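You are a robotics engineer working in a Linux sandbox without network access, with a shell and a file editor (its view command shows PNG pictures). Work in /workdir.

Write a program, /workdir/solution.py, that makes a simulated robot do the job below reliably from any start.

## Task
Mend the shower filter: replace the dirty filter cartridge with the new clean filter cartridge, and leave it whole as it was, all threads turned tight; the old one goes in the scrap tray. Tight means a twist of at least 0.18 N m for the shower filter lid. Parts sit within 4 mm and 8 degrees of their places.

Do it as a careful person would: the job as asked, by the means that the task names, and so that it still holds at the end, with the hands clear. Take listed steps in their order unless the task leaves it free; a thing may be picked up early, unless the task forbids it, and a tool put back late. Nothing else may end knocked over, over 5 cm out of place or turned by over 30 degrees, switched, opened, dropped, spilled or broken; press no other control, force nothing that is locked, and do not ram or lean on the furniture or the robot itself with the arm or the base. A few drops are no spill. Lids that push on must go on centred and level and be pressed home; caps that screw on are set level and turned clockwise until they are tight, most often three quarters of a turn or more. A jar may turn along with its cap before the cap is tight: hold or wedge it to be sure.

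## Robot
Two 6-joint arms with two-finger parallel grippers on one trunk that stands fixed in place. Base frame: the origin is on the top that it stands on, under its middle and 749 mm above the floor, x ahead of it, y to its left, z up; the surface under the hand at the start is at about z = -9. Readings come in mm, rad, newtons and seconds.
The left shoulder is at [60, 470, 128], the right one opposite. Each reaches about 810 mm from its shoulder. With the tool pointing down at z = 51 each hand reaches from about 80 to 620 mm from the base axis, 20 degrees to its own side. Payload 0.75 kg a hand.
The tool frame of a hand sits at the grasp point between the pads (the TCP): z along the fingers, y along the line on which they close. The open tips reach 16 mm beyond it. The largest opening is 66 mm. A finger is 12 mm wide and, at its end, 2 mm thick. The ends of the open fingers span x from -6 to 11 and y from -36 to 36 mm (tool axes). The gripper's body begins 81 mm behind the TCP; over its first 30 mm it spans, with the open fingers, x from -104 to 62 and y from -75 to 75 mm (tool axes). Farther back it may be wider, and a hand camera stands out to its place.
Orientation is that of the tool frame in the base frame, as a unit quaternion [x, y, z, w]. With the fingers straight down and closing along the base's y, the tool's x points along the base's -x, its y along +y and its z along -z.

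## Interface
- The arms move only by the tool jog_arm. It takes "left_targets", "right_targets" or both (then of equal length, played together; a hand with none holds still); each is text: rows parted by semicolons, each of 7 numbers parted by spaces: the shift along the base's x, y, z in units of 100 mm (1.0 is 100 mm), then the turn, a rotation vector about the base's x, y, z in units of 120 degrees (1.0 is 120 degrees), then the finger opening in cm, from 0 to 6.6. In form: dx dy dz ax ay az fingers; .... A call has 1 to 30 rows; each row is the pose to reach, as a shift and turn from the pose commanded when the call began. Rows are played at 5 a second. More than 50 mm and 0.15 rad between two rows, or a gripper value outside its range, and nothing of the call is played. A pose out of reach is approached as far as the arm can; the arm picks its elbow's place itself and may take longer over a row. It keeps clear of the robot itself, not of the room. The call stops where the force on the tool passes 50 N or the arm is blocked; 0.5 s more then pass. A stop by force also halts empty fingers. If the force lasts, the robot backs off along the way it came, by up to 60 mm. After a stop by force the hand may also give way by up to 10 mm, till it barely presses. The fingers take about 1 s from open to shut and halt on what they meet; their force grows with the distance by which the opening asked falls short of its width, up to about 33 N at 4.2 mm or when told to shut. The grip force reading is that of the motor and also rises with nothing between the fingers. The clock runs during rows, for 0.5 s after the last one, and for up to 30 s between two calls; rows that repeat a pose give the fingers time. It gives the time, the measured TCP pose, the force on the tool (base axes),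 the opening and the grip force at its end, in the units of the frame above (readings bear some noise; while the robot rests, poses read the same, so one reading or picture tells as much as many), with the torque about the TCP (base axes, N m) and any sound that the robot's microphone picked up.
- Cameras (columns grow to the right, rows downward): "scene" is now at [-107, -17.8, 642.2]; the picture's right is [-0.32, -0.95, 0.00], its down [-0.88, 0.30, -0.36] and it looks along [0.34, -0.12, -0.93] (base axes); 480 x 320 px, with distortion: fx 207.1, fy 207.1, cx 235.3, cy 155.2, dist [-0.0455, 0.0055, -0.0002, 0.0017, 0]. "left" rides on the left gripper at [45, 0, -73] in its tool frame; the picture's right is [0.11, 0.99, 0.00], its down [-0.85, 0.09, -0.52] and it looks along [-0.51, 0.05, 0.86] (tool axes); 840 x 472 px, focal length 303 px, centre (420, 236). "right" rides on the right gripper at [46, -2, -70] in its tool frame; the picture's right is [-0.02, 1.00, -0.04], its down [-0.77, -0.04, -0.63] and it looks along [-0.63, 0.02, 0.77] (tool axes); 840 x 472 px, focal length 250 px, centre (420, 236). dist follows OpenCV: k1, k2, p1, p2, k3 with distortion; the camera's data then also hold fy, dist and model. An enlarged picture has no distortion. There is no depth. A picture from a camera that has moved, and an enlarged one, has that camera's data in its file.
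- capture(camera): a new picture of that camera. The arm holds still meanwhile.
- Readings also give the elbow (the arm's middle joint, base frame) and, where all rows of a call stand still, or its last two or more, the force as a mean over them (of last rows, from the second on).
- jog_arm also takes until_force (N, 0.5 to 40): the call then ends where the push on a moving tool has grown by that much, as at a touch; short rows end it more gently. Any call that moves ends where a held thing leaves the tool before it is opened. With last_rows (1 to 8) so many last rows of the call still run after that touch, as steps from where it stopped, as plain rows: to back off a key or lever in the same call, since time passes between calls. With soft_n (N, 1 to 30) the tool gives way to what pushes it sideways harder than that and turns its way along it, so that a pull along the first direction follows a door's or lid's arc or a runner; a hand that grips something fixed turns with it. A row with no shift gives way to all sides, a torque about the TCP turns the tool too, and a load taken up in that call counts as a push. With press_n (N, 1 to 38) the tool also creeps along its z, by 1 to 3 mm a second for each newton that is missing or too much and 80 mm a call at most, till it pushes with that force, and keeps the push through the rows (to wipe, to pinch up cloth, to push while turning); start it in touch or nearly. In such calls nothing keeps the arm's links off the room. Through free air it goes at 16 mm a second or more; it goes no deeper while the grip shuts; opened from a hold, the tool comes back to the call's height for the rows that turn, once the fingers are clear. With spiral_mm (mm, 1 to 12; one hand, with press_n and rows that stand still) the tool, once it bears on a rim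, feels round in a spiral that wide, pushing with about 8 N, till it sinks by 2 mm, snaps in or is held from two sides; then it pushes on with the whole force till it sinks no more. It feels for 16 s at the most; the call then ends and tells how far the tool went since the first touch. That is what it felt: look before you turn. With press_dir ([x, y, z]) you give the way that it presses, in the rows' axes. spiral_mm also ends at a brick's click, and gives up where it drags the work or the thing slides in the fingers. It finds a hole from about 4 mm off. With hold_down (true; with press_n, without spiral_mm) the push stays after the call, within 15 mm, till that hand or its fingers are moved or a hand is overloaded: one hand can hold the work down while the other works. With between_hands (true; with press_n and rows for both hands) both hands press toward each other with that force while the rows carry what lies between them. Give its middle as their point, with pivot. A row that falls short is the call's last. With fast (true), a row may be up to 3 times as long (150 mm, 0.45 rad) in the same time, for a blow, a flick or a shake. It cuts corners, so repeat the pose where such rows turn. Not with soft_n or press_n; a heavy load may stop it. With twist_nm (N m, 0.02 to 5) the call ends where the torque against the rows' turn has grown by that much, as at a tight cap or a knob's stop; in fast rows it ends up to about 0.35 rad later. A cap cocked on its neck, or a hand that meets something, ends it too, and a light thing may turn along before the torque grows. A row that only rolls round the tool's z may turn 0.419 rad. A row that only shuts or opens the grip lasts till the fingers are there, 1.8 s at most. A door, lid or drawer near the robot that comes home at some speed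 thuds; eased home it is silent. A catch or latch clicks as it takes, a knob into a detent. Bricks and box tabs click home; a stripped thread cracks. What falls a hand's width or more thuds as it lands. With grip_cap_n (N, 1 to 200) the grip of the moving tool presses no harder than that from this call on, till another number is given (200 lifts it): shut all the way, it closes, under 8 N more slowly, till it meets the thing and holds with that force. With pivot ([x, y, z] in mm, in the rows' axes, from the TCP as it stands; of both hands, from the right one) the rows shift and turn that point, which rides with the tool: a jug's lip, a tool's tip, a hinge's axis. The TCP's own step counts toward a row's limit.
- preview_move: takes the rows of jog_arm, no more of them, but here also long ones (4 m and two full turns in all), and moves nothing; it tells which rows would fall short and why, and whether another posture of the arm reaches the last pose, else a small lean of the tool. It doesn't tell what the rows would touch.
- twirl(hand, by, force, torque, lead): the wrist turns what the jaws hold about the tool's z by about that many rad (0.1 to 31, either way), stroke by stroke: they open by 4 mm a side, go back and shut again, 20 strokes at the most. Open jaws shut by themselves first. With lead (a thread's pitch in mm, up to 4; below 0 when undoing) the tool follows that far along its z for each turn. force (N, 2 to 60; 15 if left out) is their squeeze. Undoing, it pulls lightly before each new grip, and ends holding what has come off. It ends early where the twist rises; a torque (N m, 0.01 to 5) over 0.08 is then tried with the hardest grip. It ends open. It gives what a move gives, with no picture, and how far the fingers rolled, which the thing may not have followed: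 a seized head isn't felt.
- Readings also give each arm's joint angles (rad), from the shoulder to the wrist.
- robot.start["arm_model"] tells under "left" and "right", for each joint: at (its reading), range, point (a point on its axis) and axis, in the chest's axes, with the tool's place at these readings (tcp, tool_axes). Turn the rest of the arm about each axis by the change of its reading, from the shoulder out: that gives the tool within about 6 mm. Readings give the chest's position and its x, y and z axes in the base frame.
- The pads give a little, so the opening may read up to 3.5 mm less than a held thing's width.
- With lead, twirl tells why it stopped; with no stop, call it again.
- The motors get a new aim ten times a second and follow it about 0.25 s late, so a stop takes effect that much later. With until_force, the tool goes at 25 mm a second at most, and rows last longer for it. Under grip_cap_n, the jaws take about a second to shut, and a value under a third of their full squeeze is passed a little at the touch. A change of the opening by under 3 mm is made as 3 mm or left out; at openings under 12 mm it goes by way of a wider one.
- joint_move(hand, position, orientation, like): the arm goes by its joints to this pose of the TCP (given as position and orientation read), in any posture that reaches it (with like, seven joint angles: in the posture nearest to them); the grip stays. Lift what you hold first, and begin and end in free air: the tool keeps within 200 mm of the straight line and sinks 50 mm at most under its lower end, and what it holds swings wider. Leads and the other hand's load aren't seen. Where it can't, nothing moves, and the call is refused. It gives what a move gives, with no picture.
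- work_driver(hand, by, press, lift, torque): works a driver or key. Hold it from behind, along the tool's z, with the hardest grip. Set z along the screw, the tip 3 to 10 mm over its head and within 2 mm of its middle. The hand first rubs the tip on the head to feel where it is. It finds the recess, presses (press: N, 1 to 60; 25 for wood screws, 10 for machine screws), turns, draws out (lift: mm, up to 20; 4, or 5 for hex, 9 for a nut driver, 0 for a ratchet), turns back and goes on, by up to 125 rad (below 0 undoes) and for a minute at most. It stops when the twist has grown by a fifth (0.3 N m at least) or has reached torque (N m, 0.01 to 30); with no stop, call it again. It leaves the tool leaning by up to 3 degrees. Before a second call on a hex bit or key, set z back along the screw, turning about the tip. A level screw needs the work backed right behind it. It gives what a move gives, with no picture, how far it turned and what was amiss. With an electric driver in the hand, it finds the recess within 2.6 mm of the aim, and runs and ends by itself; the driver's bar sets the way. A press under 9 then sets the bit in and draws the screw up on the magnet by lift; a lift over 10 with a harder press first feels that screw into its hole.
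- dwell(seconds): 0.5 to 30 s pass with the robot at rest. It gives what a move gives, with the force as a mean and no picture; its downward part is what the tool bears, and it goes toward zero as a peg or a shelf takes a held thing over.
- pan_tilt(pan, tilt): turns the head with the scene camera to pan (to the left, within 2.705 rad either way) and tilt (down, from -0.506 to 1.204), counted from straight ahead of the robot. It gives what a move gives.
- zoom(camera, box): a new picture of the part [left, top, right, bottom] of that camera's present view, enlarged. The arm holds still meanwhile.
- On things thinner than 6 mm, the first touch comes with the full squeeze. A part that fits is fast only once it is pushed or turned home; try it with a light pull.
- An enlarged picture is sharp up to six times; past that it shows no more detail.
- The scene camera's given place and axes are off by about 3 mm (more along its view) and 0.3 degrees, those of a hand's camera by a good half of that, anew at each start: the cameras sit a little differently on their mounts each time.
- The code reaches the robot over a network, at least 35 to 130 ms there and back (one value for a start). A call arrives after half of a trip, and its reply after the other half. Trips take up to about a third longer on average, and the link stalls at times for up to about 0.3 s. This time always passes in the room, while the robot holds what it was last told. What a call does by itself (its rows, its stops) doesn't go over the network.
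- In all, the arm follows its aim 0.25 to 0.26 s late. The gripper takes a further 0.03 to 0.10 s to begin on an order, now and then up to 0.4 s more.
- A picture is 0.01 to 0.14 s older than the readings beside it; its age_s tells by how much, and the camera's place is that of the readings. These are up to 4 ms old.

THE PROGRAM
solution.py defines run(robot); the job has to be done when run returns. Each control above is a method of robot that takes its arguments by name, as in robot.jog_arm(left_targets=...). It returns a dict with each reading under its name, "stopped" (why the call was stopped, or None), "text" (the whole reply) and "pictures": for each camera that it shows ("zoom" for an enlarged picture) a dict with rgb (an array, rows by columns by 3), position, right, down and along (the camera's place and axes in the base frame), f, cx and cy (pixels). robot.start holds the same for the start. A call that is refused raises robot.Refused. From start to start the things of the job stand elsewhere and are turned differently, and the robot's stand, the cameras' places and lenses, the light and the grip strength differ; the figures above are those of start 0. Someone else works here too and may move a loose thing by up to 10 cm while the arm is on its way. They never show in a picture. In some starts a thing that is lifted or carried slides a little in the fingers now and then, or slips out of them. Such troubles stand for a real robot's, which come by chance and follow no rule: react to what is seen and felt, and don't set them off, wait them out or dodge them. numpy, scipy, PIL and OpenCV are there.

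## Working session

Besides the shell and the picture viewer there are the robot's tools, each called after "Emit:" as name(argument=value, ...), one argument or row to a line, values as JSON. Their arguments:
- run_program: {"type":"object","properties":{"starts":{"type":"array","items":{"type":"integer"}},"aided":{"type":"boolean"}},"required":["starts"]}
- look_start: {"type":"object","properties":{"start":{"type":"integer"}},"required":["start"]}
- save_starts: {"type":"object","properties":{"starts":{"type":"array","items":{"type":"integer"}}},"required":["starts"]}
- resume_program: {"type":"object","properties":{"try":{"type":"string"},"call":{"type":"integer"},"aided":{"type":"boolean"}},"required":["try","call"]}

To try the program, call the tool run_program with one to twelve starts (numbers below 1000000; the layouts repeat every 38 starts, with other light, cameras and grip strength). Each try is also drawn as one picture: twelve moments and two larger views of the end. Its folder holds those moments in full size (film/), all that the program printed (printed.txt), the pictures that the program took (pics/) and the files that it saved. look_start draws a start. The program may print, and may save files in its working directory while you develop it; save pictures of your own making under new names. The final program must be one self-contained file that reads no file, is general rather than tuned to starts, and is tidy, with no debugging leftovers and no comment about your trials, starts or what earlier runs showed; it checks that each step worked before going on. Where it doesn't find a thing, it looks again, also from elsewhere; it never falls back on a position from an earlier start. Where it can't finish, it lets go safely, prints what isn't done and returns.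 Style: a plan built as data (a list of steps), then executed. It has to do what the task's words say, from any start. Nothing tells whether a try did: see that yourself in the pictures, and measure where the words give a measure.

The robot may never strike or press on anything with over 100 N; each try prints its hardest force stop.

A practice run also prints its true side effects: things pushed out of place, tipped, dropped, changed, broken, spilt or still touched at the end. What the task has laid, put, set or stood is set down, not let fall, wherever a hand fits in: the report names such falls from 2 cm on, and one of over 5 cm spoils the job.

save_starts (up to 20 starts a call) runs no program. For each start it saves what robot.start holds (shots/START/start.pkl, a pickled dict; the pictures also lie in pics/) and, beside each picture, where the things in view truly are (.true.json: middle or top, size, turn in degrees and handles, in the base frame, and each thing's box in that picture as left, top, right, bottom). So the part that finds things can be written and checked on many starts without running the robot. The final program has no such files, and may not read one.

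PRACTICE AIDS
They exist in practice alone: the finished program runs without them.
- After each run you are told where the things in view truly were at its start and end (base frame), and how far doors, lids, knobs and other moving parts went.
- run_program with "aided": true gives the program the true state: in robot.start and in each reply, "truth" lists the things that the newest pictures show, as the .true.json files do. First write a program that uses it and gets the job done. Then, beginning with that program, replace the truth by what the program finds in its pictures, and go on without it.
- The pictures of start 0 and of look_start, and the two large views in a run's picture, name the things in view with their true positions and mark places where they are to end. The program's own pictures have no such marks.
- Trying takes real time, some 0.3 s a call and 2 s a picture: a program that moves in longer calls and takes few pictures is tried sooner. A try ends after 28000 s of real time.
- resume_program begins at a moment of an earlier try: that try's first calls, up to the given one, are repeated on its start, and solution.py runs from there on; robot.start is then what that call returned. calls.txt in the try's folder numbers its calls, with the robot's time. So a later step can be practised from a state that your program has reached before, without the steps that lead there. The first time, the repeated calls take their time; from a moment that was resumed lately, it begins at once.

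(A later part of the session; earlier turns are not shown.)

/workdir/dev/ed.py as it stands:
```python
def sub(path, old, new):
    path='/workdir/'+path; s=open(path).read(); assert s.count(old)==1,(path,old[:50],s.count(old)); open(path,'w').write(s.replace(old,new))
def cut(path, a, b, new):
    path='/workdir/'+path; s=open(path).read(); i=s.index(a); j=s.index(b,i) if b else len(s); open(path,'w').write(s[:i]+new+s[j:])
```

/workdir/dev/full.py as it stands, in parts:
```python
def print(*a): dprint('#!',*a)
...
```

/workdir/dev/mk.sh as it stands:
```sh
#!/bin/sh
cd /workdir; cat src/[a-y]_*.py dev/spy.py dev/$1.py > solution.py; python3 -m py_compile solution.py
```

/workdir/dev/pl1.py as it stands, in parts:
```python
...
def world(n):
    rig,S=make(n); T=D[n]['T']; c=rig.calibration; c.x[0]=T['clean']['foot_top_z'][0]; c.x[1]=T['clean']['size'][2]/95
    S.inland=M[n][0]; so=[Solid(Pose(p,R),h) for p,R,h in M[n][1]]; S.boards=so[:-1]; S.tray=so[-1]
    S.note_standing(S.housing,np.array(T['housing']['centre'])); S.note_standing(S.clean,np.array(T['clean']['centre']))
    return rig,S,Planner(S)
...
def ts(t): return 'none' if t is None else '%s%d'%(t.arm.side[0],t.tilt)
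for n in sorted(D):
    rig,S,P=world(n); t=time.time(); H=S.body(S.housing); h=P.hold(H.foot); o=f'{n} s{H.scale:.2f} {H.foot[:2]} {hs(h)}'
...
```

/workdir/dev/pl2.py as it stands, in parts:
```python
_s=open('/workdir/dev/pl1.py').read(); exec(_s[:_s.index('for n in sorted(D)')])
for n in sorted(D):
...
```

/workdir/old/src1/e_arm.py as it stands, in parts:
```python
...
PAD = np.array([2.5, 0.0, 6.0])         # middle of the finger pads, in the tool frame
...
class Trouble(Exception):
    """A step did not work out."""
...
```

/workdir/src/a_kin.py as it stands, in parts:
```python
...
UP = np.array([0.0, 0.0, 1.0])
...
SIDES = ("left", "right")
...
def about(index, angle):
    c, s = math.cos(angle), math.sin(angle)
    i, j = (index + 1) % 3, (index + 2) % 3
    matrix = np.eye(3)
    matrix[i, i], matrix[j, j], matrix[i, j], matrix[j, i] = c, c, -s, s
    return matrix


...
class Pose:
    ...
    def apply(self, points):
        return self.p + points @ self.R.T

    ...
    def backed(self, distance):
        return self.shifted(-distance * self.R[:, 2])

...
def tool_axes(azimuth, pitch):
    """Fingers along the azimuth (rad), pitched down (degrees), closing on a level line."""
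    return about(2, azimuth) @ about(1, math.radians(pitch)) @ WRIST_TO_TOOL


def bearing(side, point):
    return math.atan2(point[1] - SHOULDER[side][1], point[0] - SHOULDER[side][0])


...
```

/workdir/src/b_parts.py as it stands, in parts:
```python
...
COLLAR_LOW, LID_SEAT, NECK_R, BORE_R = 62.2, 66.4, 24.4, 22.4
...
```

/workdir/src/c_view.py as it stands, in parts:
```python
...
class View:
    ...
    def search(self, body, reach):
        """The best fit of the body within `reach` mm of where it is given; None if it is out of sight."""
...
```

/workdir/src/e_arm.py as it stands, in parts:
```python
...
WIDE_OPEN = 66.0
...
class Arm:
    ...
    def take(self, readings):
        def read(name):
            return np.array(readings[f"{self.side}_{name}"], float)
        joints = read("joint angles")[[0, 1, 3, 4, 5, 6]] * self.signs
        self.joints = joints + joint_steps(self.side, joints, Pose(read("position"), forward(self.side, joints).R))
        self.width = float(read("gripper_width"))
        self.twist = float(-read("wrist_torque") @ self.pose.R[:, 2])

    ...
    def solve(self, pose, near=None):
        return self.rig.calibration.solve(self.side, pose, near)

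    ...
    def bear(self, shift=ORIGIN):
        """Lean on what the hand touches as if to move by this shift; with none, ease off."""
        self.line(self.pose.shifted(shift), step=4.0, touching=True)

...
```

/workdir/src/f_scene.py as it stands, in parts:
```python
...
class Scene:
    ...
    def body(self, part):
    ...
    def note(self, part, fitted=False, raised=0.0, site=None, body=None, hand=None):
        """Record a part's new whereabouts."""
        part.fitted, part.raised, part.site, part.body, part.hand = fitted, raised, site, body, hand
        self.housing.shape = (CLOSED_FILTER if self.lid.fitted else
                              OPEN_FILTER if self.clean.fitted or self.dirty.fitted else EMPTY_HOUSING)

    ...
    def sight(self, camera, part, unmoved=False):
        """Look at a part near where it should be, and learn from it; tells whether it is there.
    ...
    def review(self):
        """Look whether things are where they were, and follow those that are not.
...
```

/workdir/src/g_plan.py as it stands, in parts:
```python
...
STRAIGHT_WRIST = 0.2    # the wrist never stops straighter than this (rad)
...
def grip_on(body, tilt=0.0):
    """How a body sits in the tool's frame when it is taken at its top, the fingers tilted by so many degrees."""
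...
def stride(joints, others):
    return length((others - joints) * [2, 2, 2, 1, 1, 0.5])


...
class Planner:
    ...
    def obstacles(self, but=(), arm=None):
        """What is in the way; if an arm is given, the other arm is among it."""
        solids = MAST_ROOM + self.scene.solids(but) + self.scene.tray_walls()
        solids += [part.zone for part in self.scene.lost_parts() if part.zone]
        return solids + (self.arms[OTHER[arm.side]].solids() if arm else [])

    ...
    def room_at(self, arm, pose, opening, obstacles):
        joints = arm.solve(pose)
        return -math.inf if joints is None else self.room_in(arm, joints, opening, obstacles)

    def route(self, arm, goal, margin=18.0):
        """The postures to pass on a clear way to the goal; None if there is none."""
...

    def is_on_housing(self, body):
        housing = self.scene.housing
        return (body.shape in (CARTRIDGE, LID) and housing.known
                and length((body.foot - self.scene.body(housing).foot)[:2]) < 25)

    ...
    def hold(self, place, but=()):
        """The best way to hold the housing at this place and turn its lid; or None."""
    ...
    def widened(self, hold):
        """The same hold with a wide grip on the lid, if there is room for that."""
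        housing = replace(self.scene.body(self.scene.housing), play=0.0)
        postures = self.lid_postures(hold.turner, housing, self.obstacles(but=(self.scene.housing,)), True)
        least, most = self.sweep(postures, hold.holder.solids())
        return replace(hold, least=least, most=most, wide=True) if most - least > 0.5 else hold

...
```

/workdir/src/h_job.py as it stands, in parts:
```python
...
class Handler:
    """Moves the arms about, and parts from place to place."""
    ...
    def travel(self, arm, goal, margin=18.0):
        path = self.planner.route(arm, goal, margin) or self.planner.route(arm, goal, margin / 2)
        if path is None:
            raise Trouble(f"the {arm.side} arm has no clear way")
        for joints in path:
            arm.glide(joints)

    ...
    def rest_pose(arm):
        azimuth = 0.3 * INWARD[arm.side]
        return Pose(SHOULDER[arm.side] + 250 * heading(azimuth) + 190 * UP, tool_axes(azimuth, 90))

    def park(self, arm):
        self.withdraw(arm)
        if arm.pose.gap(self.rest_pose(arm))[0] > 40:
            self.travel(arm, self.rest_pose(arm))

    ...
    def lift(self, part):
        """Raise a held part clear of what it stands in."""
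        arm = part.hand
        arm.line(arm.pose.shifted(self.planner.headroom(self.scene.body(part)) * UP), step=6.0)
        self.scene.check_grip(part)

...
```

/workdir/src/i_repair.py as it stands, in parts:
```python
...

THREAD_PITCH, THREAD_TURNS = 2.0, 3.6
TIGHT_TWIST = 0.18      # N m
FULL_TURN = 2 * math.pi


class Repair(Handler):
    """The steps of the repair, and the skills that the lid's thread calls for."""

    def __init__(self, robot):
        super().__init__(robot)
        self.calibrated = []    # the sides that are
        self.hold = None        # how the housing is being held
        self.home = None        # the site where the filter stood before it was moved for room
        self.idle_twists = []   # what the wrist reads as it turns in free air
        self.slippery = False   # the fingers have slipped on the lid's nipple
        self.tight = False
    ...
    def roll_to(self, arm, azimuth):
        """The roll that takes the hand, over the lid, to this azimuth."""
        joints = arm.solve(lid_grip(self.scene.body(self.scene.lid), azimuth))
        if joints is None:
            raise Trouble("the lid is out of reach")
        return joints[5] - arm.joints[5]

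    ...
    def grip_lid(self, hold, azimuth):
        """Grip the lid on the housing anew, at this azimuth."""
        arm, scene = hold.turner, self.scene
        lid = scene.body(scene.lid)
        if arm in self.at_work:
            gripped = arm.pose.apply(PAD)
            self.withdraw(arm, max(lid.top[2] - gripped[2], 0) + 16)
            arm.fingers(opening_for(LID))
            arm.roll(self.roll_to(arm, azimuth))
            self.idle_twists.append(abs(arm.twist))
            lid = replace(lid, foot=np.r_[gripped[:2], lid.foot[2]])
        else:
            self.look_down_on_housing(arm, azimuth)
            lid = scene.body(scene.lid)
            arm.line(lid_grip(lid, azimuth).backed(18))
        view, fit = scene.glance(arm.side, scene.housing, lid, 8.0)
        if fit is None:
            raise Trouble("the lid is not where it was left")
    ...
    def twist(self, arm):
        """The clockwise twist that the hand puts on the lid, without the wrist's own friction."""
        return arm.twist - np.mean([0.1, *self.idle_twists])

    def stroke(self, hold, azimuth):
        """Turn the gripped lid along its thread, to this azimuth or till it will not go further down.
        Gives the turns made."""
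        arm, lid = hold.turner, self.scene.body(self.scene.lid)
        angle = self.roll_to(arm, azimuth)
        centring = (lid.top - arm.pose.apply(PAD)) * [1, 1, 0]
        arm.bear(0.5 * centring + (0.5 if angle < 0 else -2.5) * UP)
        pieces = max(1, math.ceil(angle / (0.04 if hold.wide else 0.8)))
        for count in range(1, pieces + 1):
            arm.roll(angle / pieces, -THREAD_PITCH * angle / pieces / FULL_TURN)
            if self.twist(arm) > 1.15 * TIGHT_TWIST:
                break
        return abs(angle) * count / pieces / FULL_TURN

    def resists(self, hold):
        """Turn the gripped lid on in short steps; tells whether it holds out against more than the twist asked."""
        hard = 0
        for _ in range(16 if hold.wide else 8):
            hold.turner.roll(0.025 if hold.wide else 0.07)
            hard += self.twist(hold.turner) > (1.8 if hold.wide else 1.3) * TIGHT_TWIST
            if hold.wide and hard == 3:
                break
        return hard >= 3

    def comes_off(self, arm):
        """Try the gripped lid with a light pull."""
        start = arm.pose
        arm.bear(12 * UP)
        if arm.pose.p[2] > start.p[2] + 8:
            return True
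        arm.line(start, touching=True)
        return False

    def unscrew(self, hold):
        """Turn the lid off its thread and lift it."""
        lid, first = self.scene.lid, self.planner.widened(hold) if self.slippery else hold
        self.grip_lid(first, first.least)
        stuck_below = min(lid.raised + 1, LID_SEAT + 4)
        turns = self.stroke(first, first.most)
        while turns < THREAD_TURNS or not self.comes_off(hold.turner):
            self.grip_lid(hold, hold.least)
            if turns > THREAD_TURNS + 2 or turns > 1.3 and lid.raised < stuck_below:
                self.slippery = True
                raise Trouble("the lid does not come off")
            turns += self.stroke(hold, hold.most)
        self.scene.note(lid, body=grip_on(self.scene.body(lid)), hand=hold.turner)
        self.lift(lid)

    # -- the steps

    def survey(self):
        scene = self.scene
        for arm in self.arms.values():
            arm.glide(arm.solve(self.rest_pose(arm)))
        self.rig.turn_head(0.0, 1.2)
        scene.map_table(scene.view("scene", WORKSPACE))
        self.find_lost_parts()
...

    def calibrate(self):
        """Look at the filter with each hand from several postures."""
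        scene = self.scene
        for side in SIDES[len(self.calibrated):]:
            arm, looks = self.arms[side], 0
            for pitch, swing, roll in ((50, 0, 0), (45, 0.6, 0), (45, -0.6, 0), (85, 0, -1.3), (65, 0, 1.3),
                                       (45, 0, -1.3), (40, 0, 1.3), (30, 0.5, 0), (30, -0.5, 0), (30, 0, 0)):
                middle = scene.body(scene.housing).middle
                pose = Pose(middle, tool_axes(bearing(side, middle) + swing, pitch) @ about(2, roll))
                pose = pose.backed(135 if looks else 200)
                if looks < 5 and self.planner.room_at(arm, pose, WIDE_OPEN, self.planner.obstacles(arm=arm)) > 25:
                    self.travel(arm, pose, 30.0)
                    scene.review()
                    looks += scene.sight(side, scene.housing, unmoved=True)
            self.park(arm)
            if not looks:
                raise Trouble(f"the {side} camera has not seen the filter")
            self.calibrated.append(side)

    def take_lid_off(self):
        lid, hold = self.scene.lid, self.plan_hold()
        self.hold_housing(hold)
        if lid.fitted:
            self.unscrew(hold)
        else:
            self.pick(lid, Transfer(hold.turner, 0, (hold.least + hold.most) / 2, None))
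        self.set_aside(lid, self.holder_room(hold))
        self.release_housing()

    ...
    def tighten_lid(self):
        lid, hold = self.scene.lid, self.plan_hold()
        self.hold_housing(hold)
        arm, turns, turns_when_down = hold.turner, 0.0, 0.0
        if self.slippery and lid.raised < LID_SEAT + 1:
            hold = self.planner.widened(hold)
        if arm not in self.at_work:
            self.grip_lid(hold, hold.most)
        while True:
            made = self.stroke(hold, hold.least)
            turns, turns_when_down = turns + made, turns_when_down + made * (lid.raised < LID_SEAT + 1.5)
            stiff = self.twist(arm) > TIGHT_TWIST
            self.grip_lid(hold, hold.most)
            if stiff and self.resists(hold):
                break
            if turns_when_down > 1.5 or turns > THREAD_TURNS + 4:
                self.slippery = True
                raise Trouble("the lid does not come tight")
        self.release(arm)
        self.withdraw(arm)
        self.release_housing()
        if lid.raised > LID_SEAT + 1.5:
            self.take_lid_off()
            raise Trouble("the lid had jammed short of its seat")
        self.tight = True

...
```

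```bash
cd /workdir && awk '/^  70 /{f=1} /^  112 /{f=0} f' runs/037_start17/out.txt | grep -e ' L ' -e regrip -e 'n14 d(0.0 0.0 1.7' -e 'R n2' | cut -c1-200; cat > solution.py <<'E'
import cv2, numpy as np
def run(robot):
    ims=[robot.zoom(camera='scene',box=[165,100,285,180])['pictures']['zoom']['rgb']]+[robot.capture(camera=c)['pictures'][c]['rgb'] for c in('left','right')]
    cv2.imwrite('v.png',np.hstack([cv2.resize(i,(int(i.shape[1]*360/i.shape[0]),360)) for i in ims])[...,::-1])
E
```

```text
  71 jog_ L n7 d(-5.1 -8.6 -26.9) r1 > (147.3 85.2 62.0) q0.12 F(-1 4 4) T0.03 w66.0
  73 jog_ L n9 d(3.3 -41.0 -8.2) r1 > (151.1 45.5 52.8) q0.13 F(-0 5 4) T-0.10 w66.0
  74 jog_ L n3 d(0.0 0.0 0.0) r0 > (150.6 44.8 52.8) q0.13 F(-2 5 3) T0.06 w48.2 | housi 163,42,35 y59 t0 | lid 163,42,94 y-125 t0 | dirty 163,42,56 y59 t0
  75 jog_ L n2 d(1.7 0.4 -2.4) r0 > (150.3 43.6 53.0) q0.13 F(-2 4 8) T-0.06 w48.2 | housi 163,40,35 y59 t1 | lid 163,41,94 y-125 t1 | dirty 163,41,56 y59 t1
  85 jog_ R n2 d(-0.1 2.5 5.7) r1 > (156.7 45.6 136.3) q2.66 F(-2 -12 -4) T0.12 w40.1
 regrip q0.69 pl0.0~1.5 play 1.7
  87 jog_ R n2 d(0.3 -4.3 4.8) r0 > (157.1 45.2 136.9) q2.66 F(3 16 3) T0.13 w16.8 | dirty 164,40,56 y59 t1
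  88 jog_ R n14 d(0.0 0.0 1.7) r51 > (157.1 43.0 138.4) q-2.72 F(-1 1 1) T-0.17 w16.8 | housi 165,39,35 y59 t1 | lid 166,38,96 y-177 t1 | dirty 165,39,56 y59 t1
  89 jog_ R n2 d(0.4 -0.0 -2.5) r1 > (157.2 43.1 138.4) q-2.72 F(2 10 4) T0.15 w16.8 | housi 166,39,35 y59 t1 | dirty 166,39,56 y59 t1
  95 jog_ R n2 d(-7.0 0.2 -0.2) r1 > (160.5 42.9 137.8) q2.65 F(2 6 0) T-0.04 w39.6
  96 jog_ R n2 d(0.8 0.0 -0.0) r0 > (159.8 43.1 136.2) q2.65 F(3 13 2) T-0.13 w39.6
 regrip q0.66 pl0.0~1.5 play 3.4
  98 jog_ R n2 d(-1.5 3.1 -4.0) r1 > (158.8 43.0 136.6) q2.66 F(-2 -16 -1) T0.07 w16.8 | lid 165,39,96 y-177 t1
  99 jog_ R n14 d(0.0 0.0 1.7) r51 > (156.4 43.6 137.6) q-2.72 F(-0 -1 0) T-0.19 w16.8 | housi 165,39,35 y58 t0 | lid 165,38,97 y131 t0 | dirty 165,39,56 y58 t0
  100 jog_ R n2 d(1.0 -1.9 0.9) r1 > (156.4 43.5 137.5) q-2.72 F(4 14 5) T0.00 w16.8 | housi 165,39,35 y59 t0
 regrip q0.69 pl0.0~1.5 play 4.6
  107 jog_ R n2 d(-5.9 3.6 6.0) r1 > (158.5 43.1 140.7) q2.66 F(-3 -16 -8) T0.10 w16.8 | housi 165,39,35 y58 t0 | lid 165,39,98 y131 t0
  108 jog_ R n14 d(0.0 0.0 1.7) r51 > (156.3 43.4 142.2) q-2.72 F(-3 -9 -4) T-0.04 w16.8 | housi 164,39,35 y58 t1 | lid 164,38,99 y80 t0 | dirty 164,38,56 y58 t1
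  109 jog_ R n2 d(1.0 -2.1 1.6) r1 > (156.4 43.5 142.4) q-2.73 F(2 8 2) T0.07 w16.8
```

Emit:
resume_program(
  try="037_start17",
  call=131,
  aided=true,
)

```text
start 17: the program ran to its end; ended at 184 s after 3 calls; force stops 0; side effects: sf body is still touched; picture: runs/038_start17/film.png
truly, at the start (base frame, mm): shower filter housing middle [164.0, 42.0, 35.0], turned 59.0 degrees; clean filter cartridge middle [23.0, 136.0, 43.0], turned -86.0 degrees; shower filter lid middle [164.0, 42.0, 94.0], turned -125.0 degrees; scrap tray top [113.0, -204.0, 2.0], turned 88.0 degrees; scrap tray middle [113.0, -204.0, 12.0], turned 88.0 degrees
truly, at the end (base frame, mm): shower filter housing middle [142.0, 36.0, 40.0], turned 52.0 degrees; clean filter cartridge middle [23.0, 136.0, 43.0], turned -86.0 degrees; shower filter lid middle [142.0, 24.0, 102.0], turned 24.0 degrees; dirty filter cartridge middle [142.0, 31.0, 60.0], turned 52.0 degrees; scrap tray top [113.0, -204.0, 2.0], turned 88.0 degrees; scrap tray middle [113.0, -204.0, 12.0], turned 88.0 degrees; leaflet middle [-180.0, -54.0, 141.0], turned 92.0 degrees
```

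View /workdir/runs/038_start17/v.png

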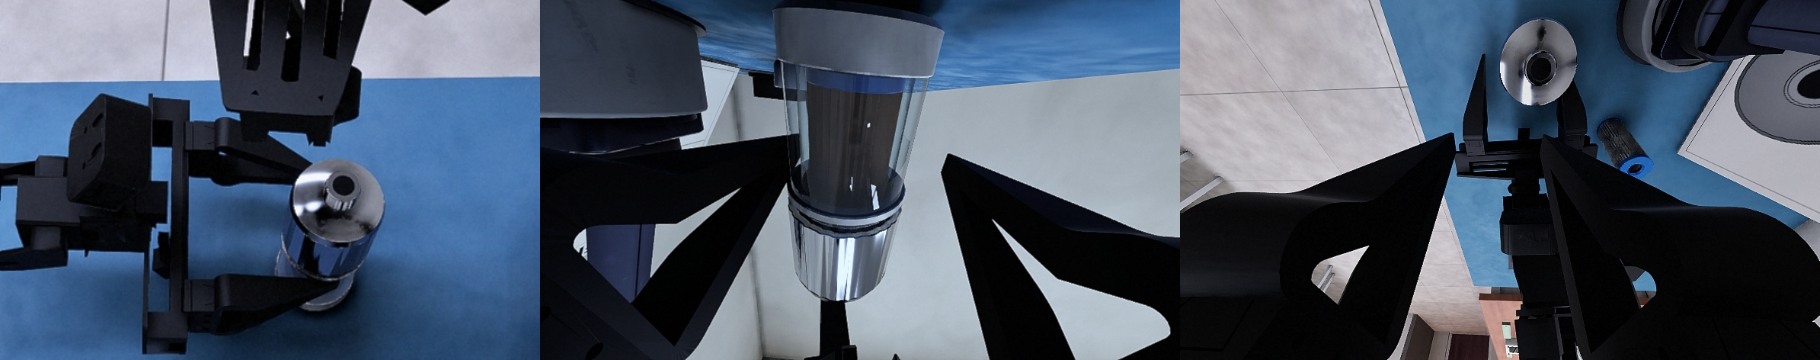

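```bash
cd /workdir && grep -E '^ *126\b' runs/037_start17/calls.txt | cut -c1-260; grep -E '^ *126\b' runs/037_start17/calls.txt | tail -c 120; cat > solution.py <<'E'
import numpy as np
from scipy.spatial.transform import Rotation
def run(robot):
    r=robot.start; z=Rotation.from_quat(r['right_orientation']).as_matrix()[:,2]; o=open('out.txt','w')
    for i in range(14):
        v=-z*22/120
        r=robot.jog_arm(right_targets='0 0 0.0012 %f %f %f 0'%tuple(v))
        T={t['name'].split()[-1]:t for t in r['truth'] if 'centre' in t}
        print(i,r['t'],r['right_position'],r['right_ft_force'],r['right_wrist_torque'][2],r['right_gripper_width'],r['left_position'],r['left_gripper_width'],*[(T[k]['centre'],T[k]['yaw'],T[k]['tilt']) for k in('housing','lid') if k in T],r['stopped'] or '',file=o,flush=True)
E
```

```text
126 176.7 s jog_arm
126 176.7 s jog_arm
```

Emit:
resume_program(
  try="037_start17",
  call=125,
  aided=true,
)

```text
start 17: the program ran to its end; ended at 185 s after 14 calls; force stops 0; side effects: sf body is still touched; sf lid is still touched; picture: runs/039_start17/film.png
truly, at the start (base frame, mm): shower filter housing middle [164.0, 42.0, 35.0], turned 59.0 degrees; clean filter cartridge middle [23.0, 136.0, 43.0], turned -86.0 degrees; shower filter lid middle [164.0, 42.0, 94.0], turned -125.0 degrees; scrap tray top [113.0, -204.0, 2.0], turned 88.0 degrees; scrap tray middle [113.0, -204.0, 12.0], turned 88.0 degrees
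truly, at the end (base frame, mm): shower filter housing middle [161.0, 38.0, 35.0], turned 57.0 degrees; clean filter cartridge middle [23.0, 136.0, 43.0], turned -86.0 degrees; shower filter lid middle [169.0, 42.0, 105.0], turned -42.0 degrees; scrap tray top [113.0, -204.0, 2.0], turned 88.0 degrees; scrap tray middle [113.0, -204.0, 12.0], turned 88.0 degrees; leaflet middle [-180.0, -54.0, 141.0], turned 92.0 degrees
```

```bash
cd /workdir && cat runs/039_start17/out.txt | sed 's/\.0\b//g; s/, / /g' | cut -c1-220
```

```text
0 175 [160 40.6 140.2] [-1.5 -15.5 -0.5] -0.59 16.8 [151.8 41.5 53.2] 48 ([165 39 35] 58 1) ([165 37 99] 31 1) 
1 175.9 [160.1 41.4 143.5] [-3.1 -14.9 -3.1] -0.14 16.8 [150.9 41.5 52.9] 48 ([164 39 35] 58 1) ([163 37 102] 54 2) 
2 176.7 [160.1 42.1 144.3] [-1.8 -13.5 -3.8] -0.13 16.8 [149.1 41.1 53] 48 ([162 38 35] 57 1) ([162 36 103] 76 2) 
3 177.5 [160.3 42.2 145.8] [-1.3 -12.6 -2.8] -0.09 16.8 [148.1 41 53.2] 48 ([161 38 35] 57 1) ([162 35 105] 98 2) 
4 178.2 [159.1 41.5 146.5] [-2.4 -15.9 -3.8] -0.13 16.8 [148.2 41 53.2] 48 ([161 38 35] 57 1) ([161 32 106] 120 3) 
5 179.1 [158.7 41.7 146.5] [-2.1 -15.5 -1.4] -0.12 16.8 [148.2 41 53.2] 48 ([161 38 35] 57 1) ([162 30 106] 142 3) 
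6 179.8 [159.3 42 146.6] [-1.9 -15.8 -3.9] -0.12 16.8 [148.3 41 53.2] 48 ([161 38 35] 57 1) ([164 29 106] 164 4) 
7 180.7 [158.5 42.5 146.4] [-2.5 -15.1 -3] -0.09 16.8 [148.3 41 53.2] 48 ([161 38 35] 57 1) ([165 29 106] -174 4) 
8 181.5 [160.2 43.5 146.5] [1.9 2.1 3.7] -0.13 16.8 [148.3 41 53.2] 48 ([161 38 35] 57 1) ([169 31 106] -152 3) 
9 182.2 [159.7 45.7 146.5] [4.3 14.2 7.2] -0.12 16.8 [148.4 41 53.2] 48 ([161 38 35] 57 1) ([170 35 106] -130 3) 
10 183 [159.9 46 146.5] [3.8 14.6 7.2] -0.14 16.8 [148.4 41 53.2] 48 ([161 38 35] 57 1) ([172 36 106] -109 3) 
11 183.8 [158.9 46.4 146.6] [3.6 14.8 7.6] -0.09 16.8 [148.4 41 53.2] 48 ([161 38 35] 57 1) ([171 39 106] -86 2) 
12 184.5 [158.1 45.7 146.2] [3 13.8 7.2] -0.16 16.8 [148.4 41 53.2] 48 ([161 38 35] 57 1) ([170 40 106] -64 2) 
13 185.3 [157.7 46.1 146.2] [2.7 11.8 5] -0.08 16.8 [148.4 41 53.2] 48 ([161 38 35] 57 1) ([169 42 105] -42 2) 
```

```bash
cd /workdir && dev/mk.sh full; python3 - <<'E'
import glob,re
for f in sorted(glob.glob('runs/03[1267]*/out.txt')):
    on=False; yaw={}; z={}; tot=0; plays=[]; un=[]; sc=''; zs=[]
    for l in open(f):
        if l.startswith('# table'): sc=l.split()[4]
        if l.startswith('##'): step=l.split()[1]
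        if l.startswith(' regrip'): (plays if step=='tighten_lid' else un).append(l.split()[-1])
        old=dict(yaw)
        for k,zz,y in re.findall(r'\| (housi|lid) -?\d+,-?\d+,(-?\d+) y(-?\d+)',l): yaw[k]=int(y); z[k]=int(zz)
        if step=='tighten_lid' and len(old)==2:
            tot+=((yaw['lid']-yaw['housi'])-(old['lid']-old['housi'])+180)%360-180
        if step=='take_lid_off' and re.search(r'n\d+ d\(0.0 0.0 [01]\.[1-9]',l): zs.append('%d(%s)'%(z['lid']-z['housi'],re.search(r'T(\S+)',l).group(1)))
    print(f.split('/')[1][4:],sc,'on %.2f'%(-tot/360),*plays,'| off',*un,'|',*zs)
E
```

```text
start1 1.069 on 3.19 4.5 2.6 1.1 -0.1 | off 1.4 3.5 5.2 7.0 7.6 | 70(-0.16) 71(-0.10) 73(-0.14) 75(-0.11) 78(-0.10)
start14  on 0.00 | off |
start3 0.974 on 2.57 4.0 2.3 0.3 | off 1.0 2.6 4.4 5.9 6.2 | 63(-0.19) 65(-0.15) 67(-0.14) 69(-0.11) 69(-0.12)
start8 0.930 on 3.21 4.6 2.9 1.4 0.2 | off 1.4 3.1 5.1 6.8 6.8 | 61(-0.11) 63(-0.08) 64(-0.13) 67(-0.09) 66(-0.09)
start0 0.927 on 2.73 3.7 1.9 0.0 0.2 | off 2.5 4.0 5.6 5.6 5.9 | 62(-0.12) 63(-0.15) 66(-0.09) 67(-0.06) 67(-0.07)
start10 0.968 on 0.00 | off |
start11 1.009 on 2.61 3.6 2.0 0.3 0.1 | off 2.2 3.6 5.7 6.7 6.6 | 66(-0.14) 67(-0.17) 69(-0.07) 70(-0.09) 69(-0.10)
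start12 1.021 on 3.38 5.6 3.7 1.9 0.2 | off 0.8 2.9 4.7 6.6 8.1 | 66(-0.15) 68(-0.11) 70(-0.16) 72(-0.14) 74(-0.09)
start13 1.064 on 0.00 | off 0.6 2.6 4.5 6.4 8.1 | 68(-0.16) 71(-0.13) 73(-0.10) 75(-0.16) 76(-0.11)
start14 0.995 on 2.74 3.4 1.9 -0.2 -0.1 | off 2.6 4.8 6.5 6.5 6.5 | 66(-0.18) 67(-0.14) 70(-0.10) 71(-0.09) 71(-0.08)
start2 1.036 on 3.64 5.9 4.1 2.2 0.4 0.6 | off 1.6 3.4 5.2 7.4 8.1 | 68(-0.16) 70(-0.17) 72(-0.16) 74(-0.11) 77(-0.11)
start4 0.997 on 3.08 4.8 3.0 1.2 0.1 | off 0.1 2.1 3.9 5.4 6.5 | 65(-0.19) 67(-0.18) 69(-0.12) 72(-0.12) 73(-0.10)
start5 0.923 on 3.47 5.3 3.8 3.3 1.9 0.8 -0.1 | off 0.5 1.6 3.1 3.8 4.7 5.9 6.8 | 60(-0.15) 62(-0.15) 64(-0.17) 65(-0.15)
start6 1.050 on 2.67 4.5 3.1 2.2 1.1 -0.1 -0.3 | off 0.5 2.0 3.3 4.2 5.2 6.3 6.4 | 69(-0.13)
start7 0.985 on 2.60 4.7 3.7 2.8 1.9 1.0 0.1 | off 1.3 2.5 3.6 4.4 5.8 5.3 5.2 5.2 |
start9 0.972 on 2.91 5.6 4.2 2.9 1.8 0.8 0.7 | off 4.2 5.3 6.7 7.6 9.1 10.2 10.4 | 62(-0.17) 63(-0.19) 64(-0.16) 65(-0.17) 66(-0.15) 67(-0.11) 69(-0.14)
start10 0.969 on 2.60 3.3 1.9 0.0 | off 0.2 1.7 3.7 5.5 5.3 | 62(-0.19) 64(-0.10) 66(-0.12) 68(-0.06) 69(-0.07)
start13 1.066 on 3.58 5.3 3.3 1.2 -0.5 -0.7 | off -2.0 1.2 3.5 5.1 7.1 | 69(-0.15) 71(-0.14) 73(-0.14) 74(-0.12) 75(-0.09)
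start15 1.070 on 0.00 | off 0.7 2.7 4.3 6.5 6.8 | 69(-0.17) 71(-0.15) 73(-0.13) 74(-0.10) 76(-0.09)
start16 1.013 on 3.15 4.0 2.2 0.3 -0.5 | off 0.7 2.3 4.2 5.4 5.6 | 67(-0.16) 69(-0.16) 71(-0.13) 73(-0.06) 73(-0.06)
start15 1.070 on 2.87 4.5 2.3 0.7 -0.3 | off -1.1 1.3 3.1 4.9 5.6 | 69(-0.14) 71(-0.14) 73(-0.14) 75(-0.09) 75(-0.09)
start17 0.937 on 2.81 3.4 1.5 -0.1 -0.5 | off 1.7 3.4 4.6 6.2 6.2 4.9 4.9 5.1 5.3 5.5 5.7 5.1 5.4 | 61(-0.17) 62(-0.19) 64(-0.04) 69(-0.07) 62(0.08) 63(-0.67) 63(-0.71) 63(0.02) 64(-0.66) 63(-0.72) 64(-0.64) 64(-0.59) 67(-0.13)
start18  on 0.00 | off |
start19  on 0.00 | off |
start20 0.985 on 2.94 3.9 2.3 0.7 -0.2 | off 0.4 2.3 3.6 5.1 4.8 | 64(-0.14) 66(-0.13) 68(-0.09) 68(-0.13) 69(-0.10)
start21 1.072 on 3.23 3.3 1.6 -0.3 -1.7 | off -1.4 1.1 2.6 4.4 6.1 | 68(-0.15) 71(-0.15) 73(-0.14) 75(-0.10) 79(-0.08)
```

```bash
cd /workdir && cat > /tmp/e7.py <<'E'
exec(open('/workdir/dev/ed.py').read())
F='src/i_repair.py'
sub(F,'THREAD_PITCH, THREAD_TURNS = 2.0, 3.6\n','THREAD_PITCH = 2.0\nFEWEST_TURNS, MOST_TURNS = 2.1, 7.0     # to undo or do up the thread\n')
sub(F,'''FULL_TURN = 2 * math.pi
''','''FULL_TURN = 2 * math.pi
VIEWPOINTS = (          # for calibrating: the hand's pitch (degrees), swing and roll (rad)
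    (50, 0, 0), (45, 0.6, 0), (45, -0.6, 0), (85, 0, -1.3), (65, 0, 1.3), (45, 0, -1.3), (40, 0, 1.3),
    (30, 0.5, 0), (30, -0.5, 0), (30, 0, 0), (40, 1.1, 0), (40, -1.1, 0), (85, 0, 1.3), (65, 1.1, 0),
    (65, -1.1, 0), (80, 0, 0))
''')
cut(F,'    def stroke(','    def resists(','''    def stroke(self, hold, azimuth):
        """Turn the gripped lid along its thread, to this azimuth or till it stalls.
        Gives the turns made, and whether it stalled."""
        arm, lid = hold.turner, self.scene.body(self.scene.lid)
        angle = self.roll_to(arm, azimuth)
        centring = (lid.top - arm.pose.apply(PAD)) * [1, 1, 0]
        arm.bear(0.5 * centring + (0.5 if angle < 0 else -2.5) * UP)
        pieces = max(1, math.ceil(abs(angle) / (0.04 if hold.wide and angle > 0 else 0.8)))
        for count in range(1, pieces + 1):
            arm.roll(angle / pieces, -THREAD_PITCH * angle / pieces / FULL_TURN)
            if self.twist(arm) > 1.1 * TIGHT_TWIST:
                return abs(angle) * count / pieces / FULL_TURN, True
        return abs(angle) / FULL_TURN, False

''')
sub(F,'''"""The clockwise twist that the hand puts on the lid, without the wrist's own friction."""''','''"""The twist that the turning hand puts on the lid, without the wrist's own friction."""''')
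sub('src/e_arm.py','self.twist = float(-read("wrist_torque") @ self.pose.R[:, 2])','self.twist = abs(read("wrist_torque") @ self.pose.R[:, 2])')
sub(F,'append(abs(arm.twist))','append(arm.twist)')
sub(F,'start.p[2] + 8:','start.p[2] + 7.5:')
cut(F,'    def unscrew(','    # -- the steps','''    def unscrew(self, hold):
        """Turn the lid off its thread and lift it."""
        lid, turns, stalls = self.scene.lid, 0.0, 0
        self.grip_lid(hold, hold.least)
        stuck_below = min(lid.raised + 1, LID_SEAT + 4)
        while True:
            made, stalled = self.stroke(hold, hold.most)
            turns, stalls = turns + made, stalls + stalled
            if (stalled or turns > FEWEST_TURNS) and self.comes_off(hold.turner):
                break
            if stalls > 4 or turns > MOST_TURNS:
                raise Trouble("the lid does not come off")
            if stalled and stalls > 1 or turns - made > 1.3 and lid.raised < stuck_below:
                self.loosen(self.planner.widened(hold))
            self.grip_lid(hold, hold.least)
        self.scene.note(lid, body=grip_on(self.scene.body(lid)), hand=hold.turner)
        self.lift(lid)

    def loosen(self, hold):
        self.grip_lid(hold, hold.least)
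        self.stroke(hold, min(hold.most, hold.least + 1.5))

''')
cut(F,'    def calibrate(','    def take_lid_off(','''    def calibrate(self):
        """Look at a part with each hand from several postures."""
        scene = self.scene
        for side in SIDES[len(self.calibrated):]:
            arm, looks = self.arms[side], 0
            for part, (pitch, swing, roll) in itertools.product((scene.housing, scene.clean), VIEWPOINTS):
                middle = scene.body(part).middle
                pose = Pose(middle, tool_axes(bearing(side, middle) + swing, pitch) @ about(2, roll))
                pose = pose.backed(135 if looks else 200)
                if looks < 5 and self.planner.room_at(arm, pose, WIDE_OPEN, self.planner.obstacles(arm=arm)) > 25:
                    self.travel(arm, pose, 30.0)
                    scene.review()
                    looks += scene.sight(side, part, unmoved=True)
            self.park(arm)
            if not looks:
                raise Trouble(f"the {side} camera has not seen the filter")
            self.calibrated.append(side)

''')
sub(F,'made = self.stroke(hold, hold.least)','made, stalled = self.stroke(hold, hold.least)')
sub(F,'''            stiff = self.twist(arm) > TIGHT_TWIST
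''','')
sub(F,'if stiff and','if stalled and')
sub(F,'turns > THREAD_TURNS + 4','turns > MOST_TURNS')
E
python3 /tmp/e7.py && dev/mk.sh full && cat > dev/pl3.py <<'E'
_s=open('/workdir/dev/pl1.py').read(); exec(_s[:_s.index('for n in sorted(D)')])
for n in sorted(D):
    rig,S,P=world(n); o=[]
    for a in rig.arms.values(): a.joints=a.solve(Handler.rest_pose(a))
    for side,arm in rig.arms.items():
        L=''; q0=arm.joints
        for i,(part,(pitch,swing,roll)) in enumerate(itertools.product((S.housing,S.clean),VIEWPOINTS)):
            m=S.body(part).middle; pose=Pose(m,tool_axes(bearing(side,m)+swing,pitch)@about(2,roll)).backed(135 if L else 200)
            if L.count(',')<5 and P.room_at(arm,pose,66,P.obstacles(arm=arm))>25:
                r=P.route(arm,pose,30); L+=f'{i}{"" if r else "!"},'; arm.joints=arm.solve(pose)
        o.append(L); arm.joints=q0
    print(n,*o,end=' | ')
E
time python3 dev/pl3.py
```

```text
0 0,4,5,6,9, 1,3,7,10,11, | 1 3,4,7,8,11, 1,3,4,5,6, | 2 11,19,20,27,28, 1,4,7,10,16, | 3 0,2,4,5,6, 1,3,7,10,11, | 4 2,8,11,14,19, 3,10,12,13,14, | 5 3,11,14,15,18, 1,6,7,10,13, | 6 0,2,3,5,8, 3,10,12,13,15, | 7 0,2,3,5,8, 10,12,13,15,16, | 8 0,2,4,5,6, 3,7,10,12,13, | 9 3,11,14,15,26, 4,7,10,12,13, | 10 0,2,4,5,6, 1,3,7,10,11, | 11 3,11,12,14,15, 0,1,3,4,5, | 12 3,11,12,13,14, 0,1,4,6,7, | 13 0,2,4,5,6, 3,10,12,13,14, | 14 3,11,12,13,14, 1,4,6,7,10, | 15 3,8,10,11,12, 0,1,4,5,6, | 16 2,3,5,6,8, 3,12,13,15,26, | 17 3,4,7,8,11, 1,3,4,5,6, | 18 11, 1,10, | 19 11,14,17,18,19, 1,10,16,17,18, | 20 3,11,12,13,14, 1,4,7,10, | 21 1,2,3,4,8, 1,3,4,7,8, | 22 2,4,5,8,11, 10, | 25 2,4,5,8,16, 10,19,26,28,29, | 27 3,11,14,15,19, 1,7,10,13,17, | 28 3,11,12,14,18, 1,10,13,17,20, | 29 3,11,12,13,14, 0,1,4,6,7, | 31 3,11,12,14,15, 0,1,4,6,7, | 34 11,18,19,20,24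, 1,7,16,17,19, | 36 3,8,14,15, 4,7,10,12,13, | 
real	0m39.711s
user	0m38.703s
sys	0m0.799s
```

```bash
cd /workdir && cat > /tmp/e8.py <<'E'
exec(open('/workdir/dev/ed.py').read())
F='src/i_repair.py'
cut(F,'VIEWPOINTS = (','\n\nclass Repair','')
cut(F,'    def calibrate(','    def take_lid_off(','''    def calibrate(self):
        """Look at the filter with each hand from several postures, as unlike as can be."""
        scene = self.scene
        for side in SIDES[len(self.calibrated):]:
            arm, postures, looks = self.arms[side], [], 0
            while looks < 5 and len(postures) < 8:
                pose = self.planner.viewpoint(arm, scene.body(scene.housing).middle, 135 if looks else 180, postures)
                if pose is None:
                    break
                self.travel(arm, pose, 30.0)
                postures.append(arm.joints)
                scene.review()
                looks += scene.sight(side, scene.housing, unmoved=True)
            self.park(arm)
            if postures and not looks:
                raise Trouble(f"the {side} camera has not seen the filter")
            self.calibrated.append(side)

''')
sub('src/g_plan.py','    def is_on_housing(','''    def viewpoint(self, arm, target, distance, taken):
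        """A pose to look at the target from, unlike the postures taken so far; or None."""
        def novelty(pose):
            return min((stride(arm.solve(pose), joints) for joints in taken), default=math.inf)

        obstacles = self.obstacles(arm=arm)
        poses = (Pose(target, tool_axes(bearing(arm.side, target) + swing, pitch) @ about(2, roll)).backed(distance)
                 for roll in (0, 1.3, -1.3) for swing in (0, 0.6, -0.6, 1.1, -1.1) for pitch in (50, 30, 65, 85))
        poses = [pose for pose in poses if self.room_at(arm, pose, WIDE_OPEN, obstacles) > 25
                 and abs(arm.solve(pose)[4]) > STRAIGHT_WRIST and novelty(pose) > 0.5]
        return max(poses, key=lambda pose: min(novelty(pose), 1.6) - 0.1 * stride(arm.joints, arm.solve(pose)), default=None)

    def is_on_housing(''')
E
python3 /tmp/e8.py && dev/mk.sh full && cat > dev/pl3.py <<'E'
_s=open('/workdir/dev/pl1.py').read(); exec(_s[:_s.index('for n in sorted(D)')])
for n in sorted(D):
    rig,S,P=world(n); o=[]
    for a in rig.arms.values(): a.joints=a.solve(Handler.rest_pose(a))
    for side,arm in rig.arms.items():
        L=''; q0=arm.joints; T=[]
        while len(T)<5:
            pose=P.viewpoint(arm,S.body(S.housing).middle,135 if T else 180,T)
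            if not pose: break
            r=P.route(arm,pose,30); L+=f'{int(math.degrees(math.asin(-pose.R[2,2]))/10+.01)}{"" if r else "!"}'; arm.joints=arm.solve(pose); T.append(arm.joints)
        o.append(L); arm.joints=q0
    print(n,*o,end=' | ')
E
time python3 dev/pl3.py
```

```text
0 56656 68533 | 1 58653 56886 | 2 53333 53635 | 3 55663 68533 | 4 55663 58836 | 5 58833 56333 | 6 55885 58833 | 7 55835 53388 | 8 55663 58853 | 9 58658 58658 | 10 56635 68533 | 11 58633 55885 | 12 58583 56335 | 13 55663 58533 | 14 58583 55366 | 15 53388 56653 | 16 55885 68363 | 17 58653 56863 | 18 33885 33565 | 19 53635 33553 | 20 58583 55366 | 21 56865 56865 | 22 53536 58853 | 25 35656 53333 | 27 53388 56368 | 28 58636 55566 | 29 58583 55356 | 31 58836 55356 | 34 333 35653 | 36 58658 58658 | 
real	0m55.168s
user	0m53.451s
sys	0m0.788s
```

Emit:
run_program(
  starts=[17,18,19,22,23,24,25,26],
  aided=true,
)

```text
start 17: the program ran to its end; ended at 419 s after 340 calls; force stops 0; side effects: none; picture: runs/040_start17/film.png
truly, at the start (base frame, mm): shower filter housing middle [164.0, 42.0, 35.0], turned 59.0 degrees; clean filter cartridge middle [23.0, 136.0, 43.0], turned -86.0 degrees; shower filter lid middle [164.0, 42.0, 94.0], turned -125.0 degrees; scrap tray top [113.0, -204.0, 2.0], turned 88.0 degrees; scrap tray middle [113.0, -204.0, 12.0], turned 88.0 degrees
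truly, at the end (base frame, mm): shower filter housing middle [164.0, 35.0, 35.0], turned 59.0 degrees; clean filter cartridge middle [165.0, 35.0, 56.0], turned -106.0 degrees; shower filter lid middle [164.0, 35.0, 93.0], turned 153.0 degrees; dirty filter cartridge middle [113.0, -204.0, 47.0], turned 61.0 degrees; scrap tray top [113.0, -203.0, 2.0], turned 88.0 degrees; scrap tray middle [113.0, -203.0, 12.0], turned 88.0 degrees

start 18: the program ran to its end; ended at 278 s after 219 calls; force stops 0; side effects: none; picture: runs/040_start18/film.png
truly, at the start (base frame, mm): shower filter housing middle [8.0, 162.0, 31.0], turned 135.0 degrees; clean filter cartridge middle [0.0, 321.0, 40.0], turned -19.0 degrees; shower filter lid middle [8.0, 162.0, 95.0], turned -176.0 degrees; scrap tray top [135.0, -98.0, -3.0], turned 105.0 degrees
truly, at the end (base frame, mm): shower filter housing middle [8.0, 166.0, 31.0], turned 136.0 degrees; clean filter cartridge middle [8.0, 165.0, 54.0], turned 74.0 degrees; shower filter lid middle [166.0, 238.0, 27.0], turned -109.0 degrees; dirty filter cartridge middle [141.0, -101.0, 44.0], turned -167.0 degrees; scrap tray top [136.0, -100.0, -3.0], turned 105.0 degrees

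start 19: the program ran to its end; ended at 448 s after 367 calls; force stops 0; side effects: none; picture: runs/040_start19/film.png
truly, at the start (base frame, mm): shower filter housing middle [9.0, 100.0, 36.0], turned 115.0 degrees; clean filter cartridge middle [260.0, 86.0, 44.0], turned -143.0 degrees; shower filter lid middle [9.0, 100.0, 97.0], turned -44.0 degrees; scrap tray top [133.0, -102.0, 2.0], turned 90.0 degrees
truly, at the end (base frame, mm): shower filter housing middle [9.0, 101.0, 36.0], turned 115.0 degrees; clean filter cartridge middle [9.0, 100.0, 57.0], turned -169.0 degrees; shower filter lid middle [9.0, 101.0, 96.0], turned -34.0 degrees; dirty filter cartridge middle [137.0, -104.0, 48.0], turned 161.0 degrees; scrap tray top [133.0, -102.0, 2.0], turned 90.0 degrees

start 22: the program ran to its end; ended at 451 s after 356 calls; force stops 0; side effects: none; picture: runs/040_start22/film.png
truly, at the start (base frame, mm): shower filter housing middle [121.0, -156.0, 37.0], turned -100.0 degrees; clean filter cartridge middle [171.0, -300.0, 45.0], turned 57.0 degrees; shower filter lid middle [121.0, -156.0, 97.0], turned -15.0 degrees; scrap tray top [130.0, 196.0, 3.0], turned -89.0 degrees; leaflet middle [419.0, -70.0, 139.0], turned -92.0 degrees; scrap tray middle [130.0, 196.0, 15.0], turned -89.0 degrees
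truly, at the end (base frame, mm): shower filter housing middle [119.0, -157.0, 37.0], turned -99.0 degrees; clean filter cartridge middle [119.0, -157.0, 58.0], turned 120.0 degrees; shower filter lid middle [119.0, -157.0, 96.0], turned 124.0 degrees; dirty filter cartridge middle [123.0, 216.0, 49.0], turned 175.0 degrees; scrap tray top [130.0, 196.0, 3.0], turned -89.0 degrees; scrap tray middle [130.0, 196.0, 15.0], turned -89.0 degrees; leaflet middle [419.0, -70.0, 139.0], turned -92.0 degrees

start 23: the program ran to its end; ended at 507 s after 396 calls; force stops 0; side effects: none; picture: runs/040_start23/film.png
truly, at the start (base frame, mm): shower filter housing middle [287.0, 54.0, 31.0], turned 51.0 degrees; clean filter cartridge middle [189.0, 47.0, 40.0], turned -105.0 degrees; shower filter lid middle [287.0, 54.0, 96.0], turned -180.0 degrees; dirty filter cartridge middle [287.0, 54.0, 54.0], turned 51.0 degrees; scrap tray top [144.0, -163.0, -6.0], turned 78.0 degrees; scrap tray middle [144.0, -163.0, 5.0], turned 78.0 degrees
truly, at the end (base frame, mm): shower filter housing middle [290.0, 58.0, 31.0], turned 52.0 degrees; clean filter cartridge middle [290.0, 57.0, 54.0], turned -88.0 degrees; shower filter lid middle [290.0, 58.0, 96.0], turned -104.0 degrees; dirty filter cartridge middle [146.0, -158.0, 44.0], turned 31.0 degrees; scrap tray top [144.0, -163.0, -6.0], turned 78.0 degrees; scrap tray middle [144.0, -163.0, 5.0], turned 78.0 degrees

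start 24: the program ran to its end; ended at 547 s after 459 calls; force stops 0; side effects: none; picture: runs/040_start24/film.png
truly, at the start (base frame, mm): shower filter housing middle [80.0, 67.0, 31.0], turned 85.0 degrees; clean filter cartridge middle [312.0, 125.0, 39.0], turned 10.0 degrees; shower filter lid middle [80.0, 67.0, 92.0], turned 85.0 degrees; scrap tray top [150.0, -122.0, -4.0], turned -6.0 degrees; scrap tray middle [150.0, -122.0, 6.0], turned -6.0 degrees
truly, at the end (base frame, mm): shower filter housing middle [81.0, 65.0, 31.0], turned 84.0 degrees; clean filter cartridge middle [81.0, 66.0, 53.0], turned -20.0 degrees; shower filter lid middle [81.0, 65.0, 92.0], turned 90.0 degrees; dirty filter cartridge middle [149.0, -115.0, 43.0], turned 96.0 degrees; scrap tray top [151.0, -119.0, -4.0], turned -6.0 degrees

start 25: the program ran to its end; ended at 438 s after 348 calls; force stops 0; side effects: none; picture: runs/040_start25/film.png
truly, at the start (base frame, mm): shower filter housing middle [117.0, -181.0, 39.0], turned -170.0 degrees; clean filter cartridge middle [152.0, -98.0, 47.0], turned 3.0 degrees; shower filter lid middle [117.0, -181.0, 102.0], turned -69.0 degrees; scrap tray top [142.0, 149.0, 3.0], turned -84.0 degrees; leaflet middle [426.0, -101.0, 142.0], turned -78.0 degrees
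truly, at the end (base frame, mm): shower filter housing middle [121.0, -186.0, 39.0], turned -169.0 degrees; clean filter cartridge middle [121.0, -186.0, 61.0], turned 8.0 degrees; shower filter lid middle [121.0, -186.0, 101.0], turned -142.0 degrees; dirty filter cartridge middle [145.0, 152.0, 51.0], turned -84.0 degrees; scrap tray top [142.0, 149.0, 3.0], turned -84.0 degrees; leaflet middle [426.0, -101.0, 142.0], turned -78.0 degrees; scrap tray middle [142.0, 149.0, 14.0], turned -84.0 degrees

start 26: the program ran to its end; ended at 594 s after 460 calls; force stops 0; side effects: none; picture: runs/040_start26/film.png
truly, at the start (base frame, mm): shower filter housing middle [215.0, -162.0, 33.0], turned -170.0 degrees; clean filter cartridge middle [165.0, 37.0, 41.0], turned -2.0 degrees; shower filter lid middle [215.0, -162.0, 95.0], turned -170.0 degrees; dirty filter cartridge middle [215.0, -162.0, 55.0], turned -170.0 degrees; scrap tray top [82.0, 272.0, -2.0], turned -79.0 degrees; leaflet middle [458.0, 57.0, 135.0], turned -89.0 degrees; scrap tray middle [82.0, 272.0, 9.0], turned -79.0 degrees
truly, at the end (base frame, mm): shower filter housing middle [217.0, -167.0, 33.0], turned -171.0 degrees; clean filter cartridge middle [217.0, -167.0, 55.0], turned -18.0 degrees; shower filter lid middle [217.0, -167.0, 95.0], turned -127.0 degrees; dirty filter cartridge middle [76.0, 277.0, 45.0], turned 62.0 degrees; scrap tray top [82.0, 272.0, -2.0], turned -79.0 degrees; scrap tray middle [82.0, 272.0, 9.0], turned -79.0 degrees; leaflet middle [458.0, 57.0, 135.0], turned -89.0 degrees
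```

```bash
cd /workdir && python3 dev/rep.py 040 | uniq -f1 | cut -c1-200
```

```text
040_start17 l5.4 pl-0.4 dirR0 cleL0 lidR0 T51 pl-0.3 DONE 340 t 418.4 cpu 66
040_start18 r5.4 pl0.2 dirL15 cleL30 
   !207 no arm can move the lid. 
   #! Not done: set the lid level on its thread; turn the lid t 219 t 270.6 cpu 62
040_start19 filL0 r5.4 pl-0.3 dirL15 cleL0 lidL0 T35 pl-1.2 filL0 DONE 367 t 447.4 cpu 84
040_start22 l5.4 STUCK pl-1.2 dirL30 cleR30 lidR0 T36 pl-2.4 DONE 356 t 450.2 cpu 70
040_start23 r5.4 STUCK pl-0.6 dirR15 cleL0 lidL0 nosee256 MOVED 
   !260 something has been moved. lidL0 T26 pl-1.2 DONE 396 t 506.5 cpu 75
040_start24 filL0 r3.0 STUCK STUCK pl-0.9 dirR0 cleL0 lidL0 T65 pl-1.0 filL0 DONE 459 t 546.0 cpu 77
040_start25 cleR0 l5.4 pl-0.6 dirR30 cleR0 lidR0 T39 pl-2.1 DONE 348 t 437.4 cpu 76
040_start26 l5.4 STUCK STUCK pl-1.5 dirL30 cleR0 lidR0 nosee282 NOFIND MOVED 
   !289 something has been moved. lidR0 
   X343 {'stopped in row 5 (right hand)': 'the held thing left the tool; the commanded pose is now the measu 
   !343 the right arm was held up: stopped in row 5 (right hand): the held thing left the tool; the commanded pose is  
   !344 the lid has left the fingers. T39 pl-0.6 DONE 460 t 593.2 cpu 104
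```

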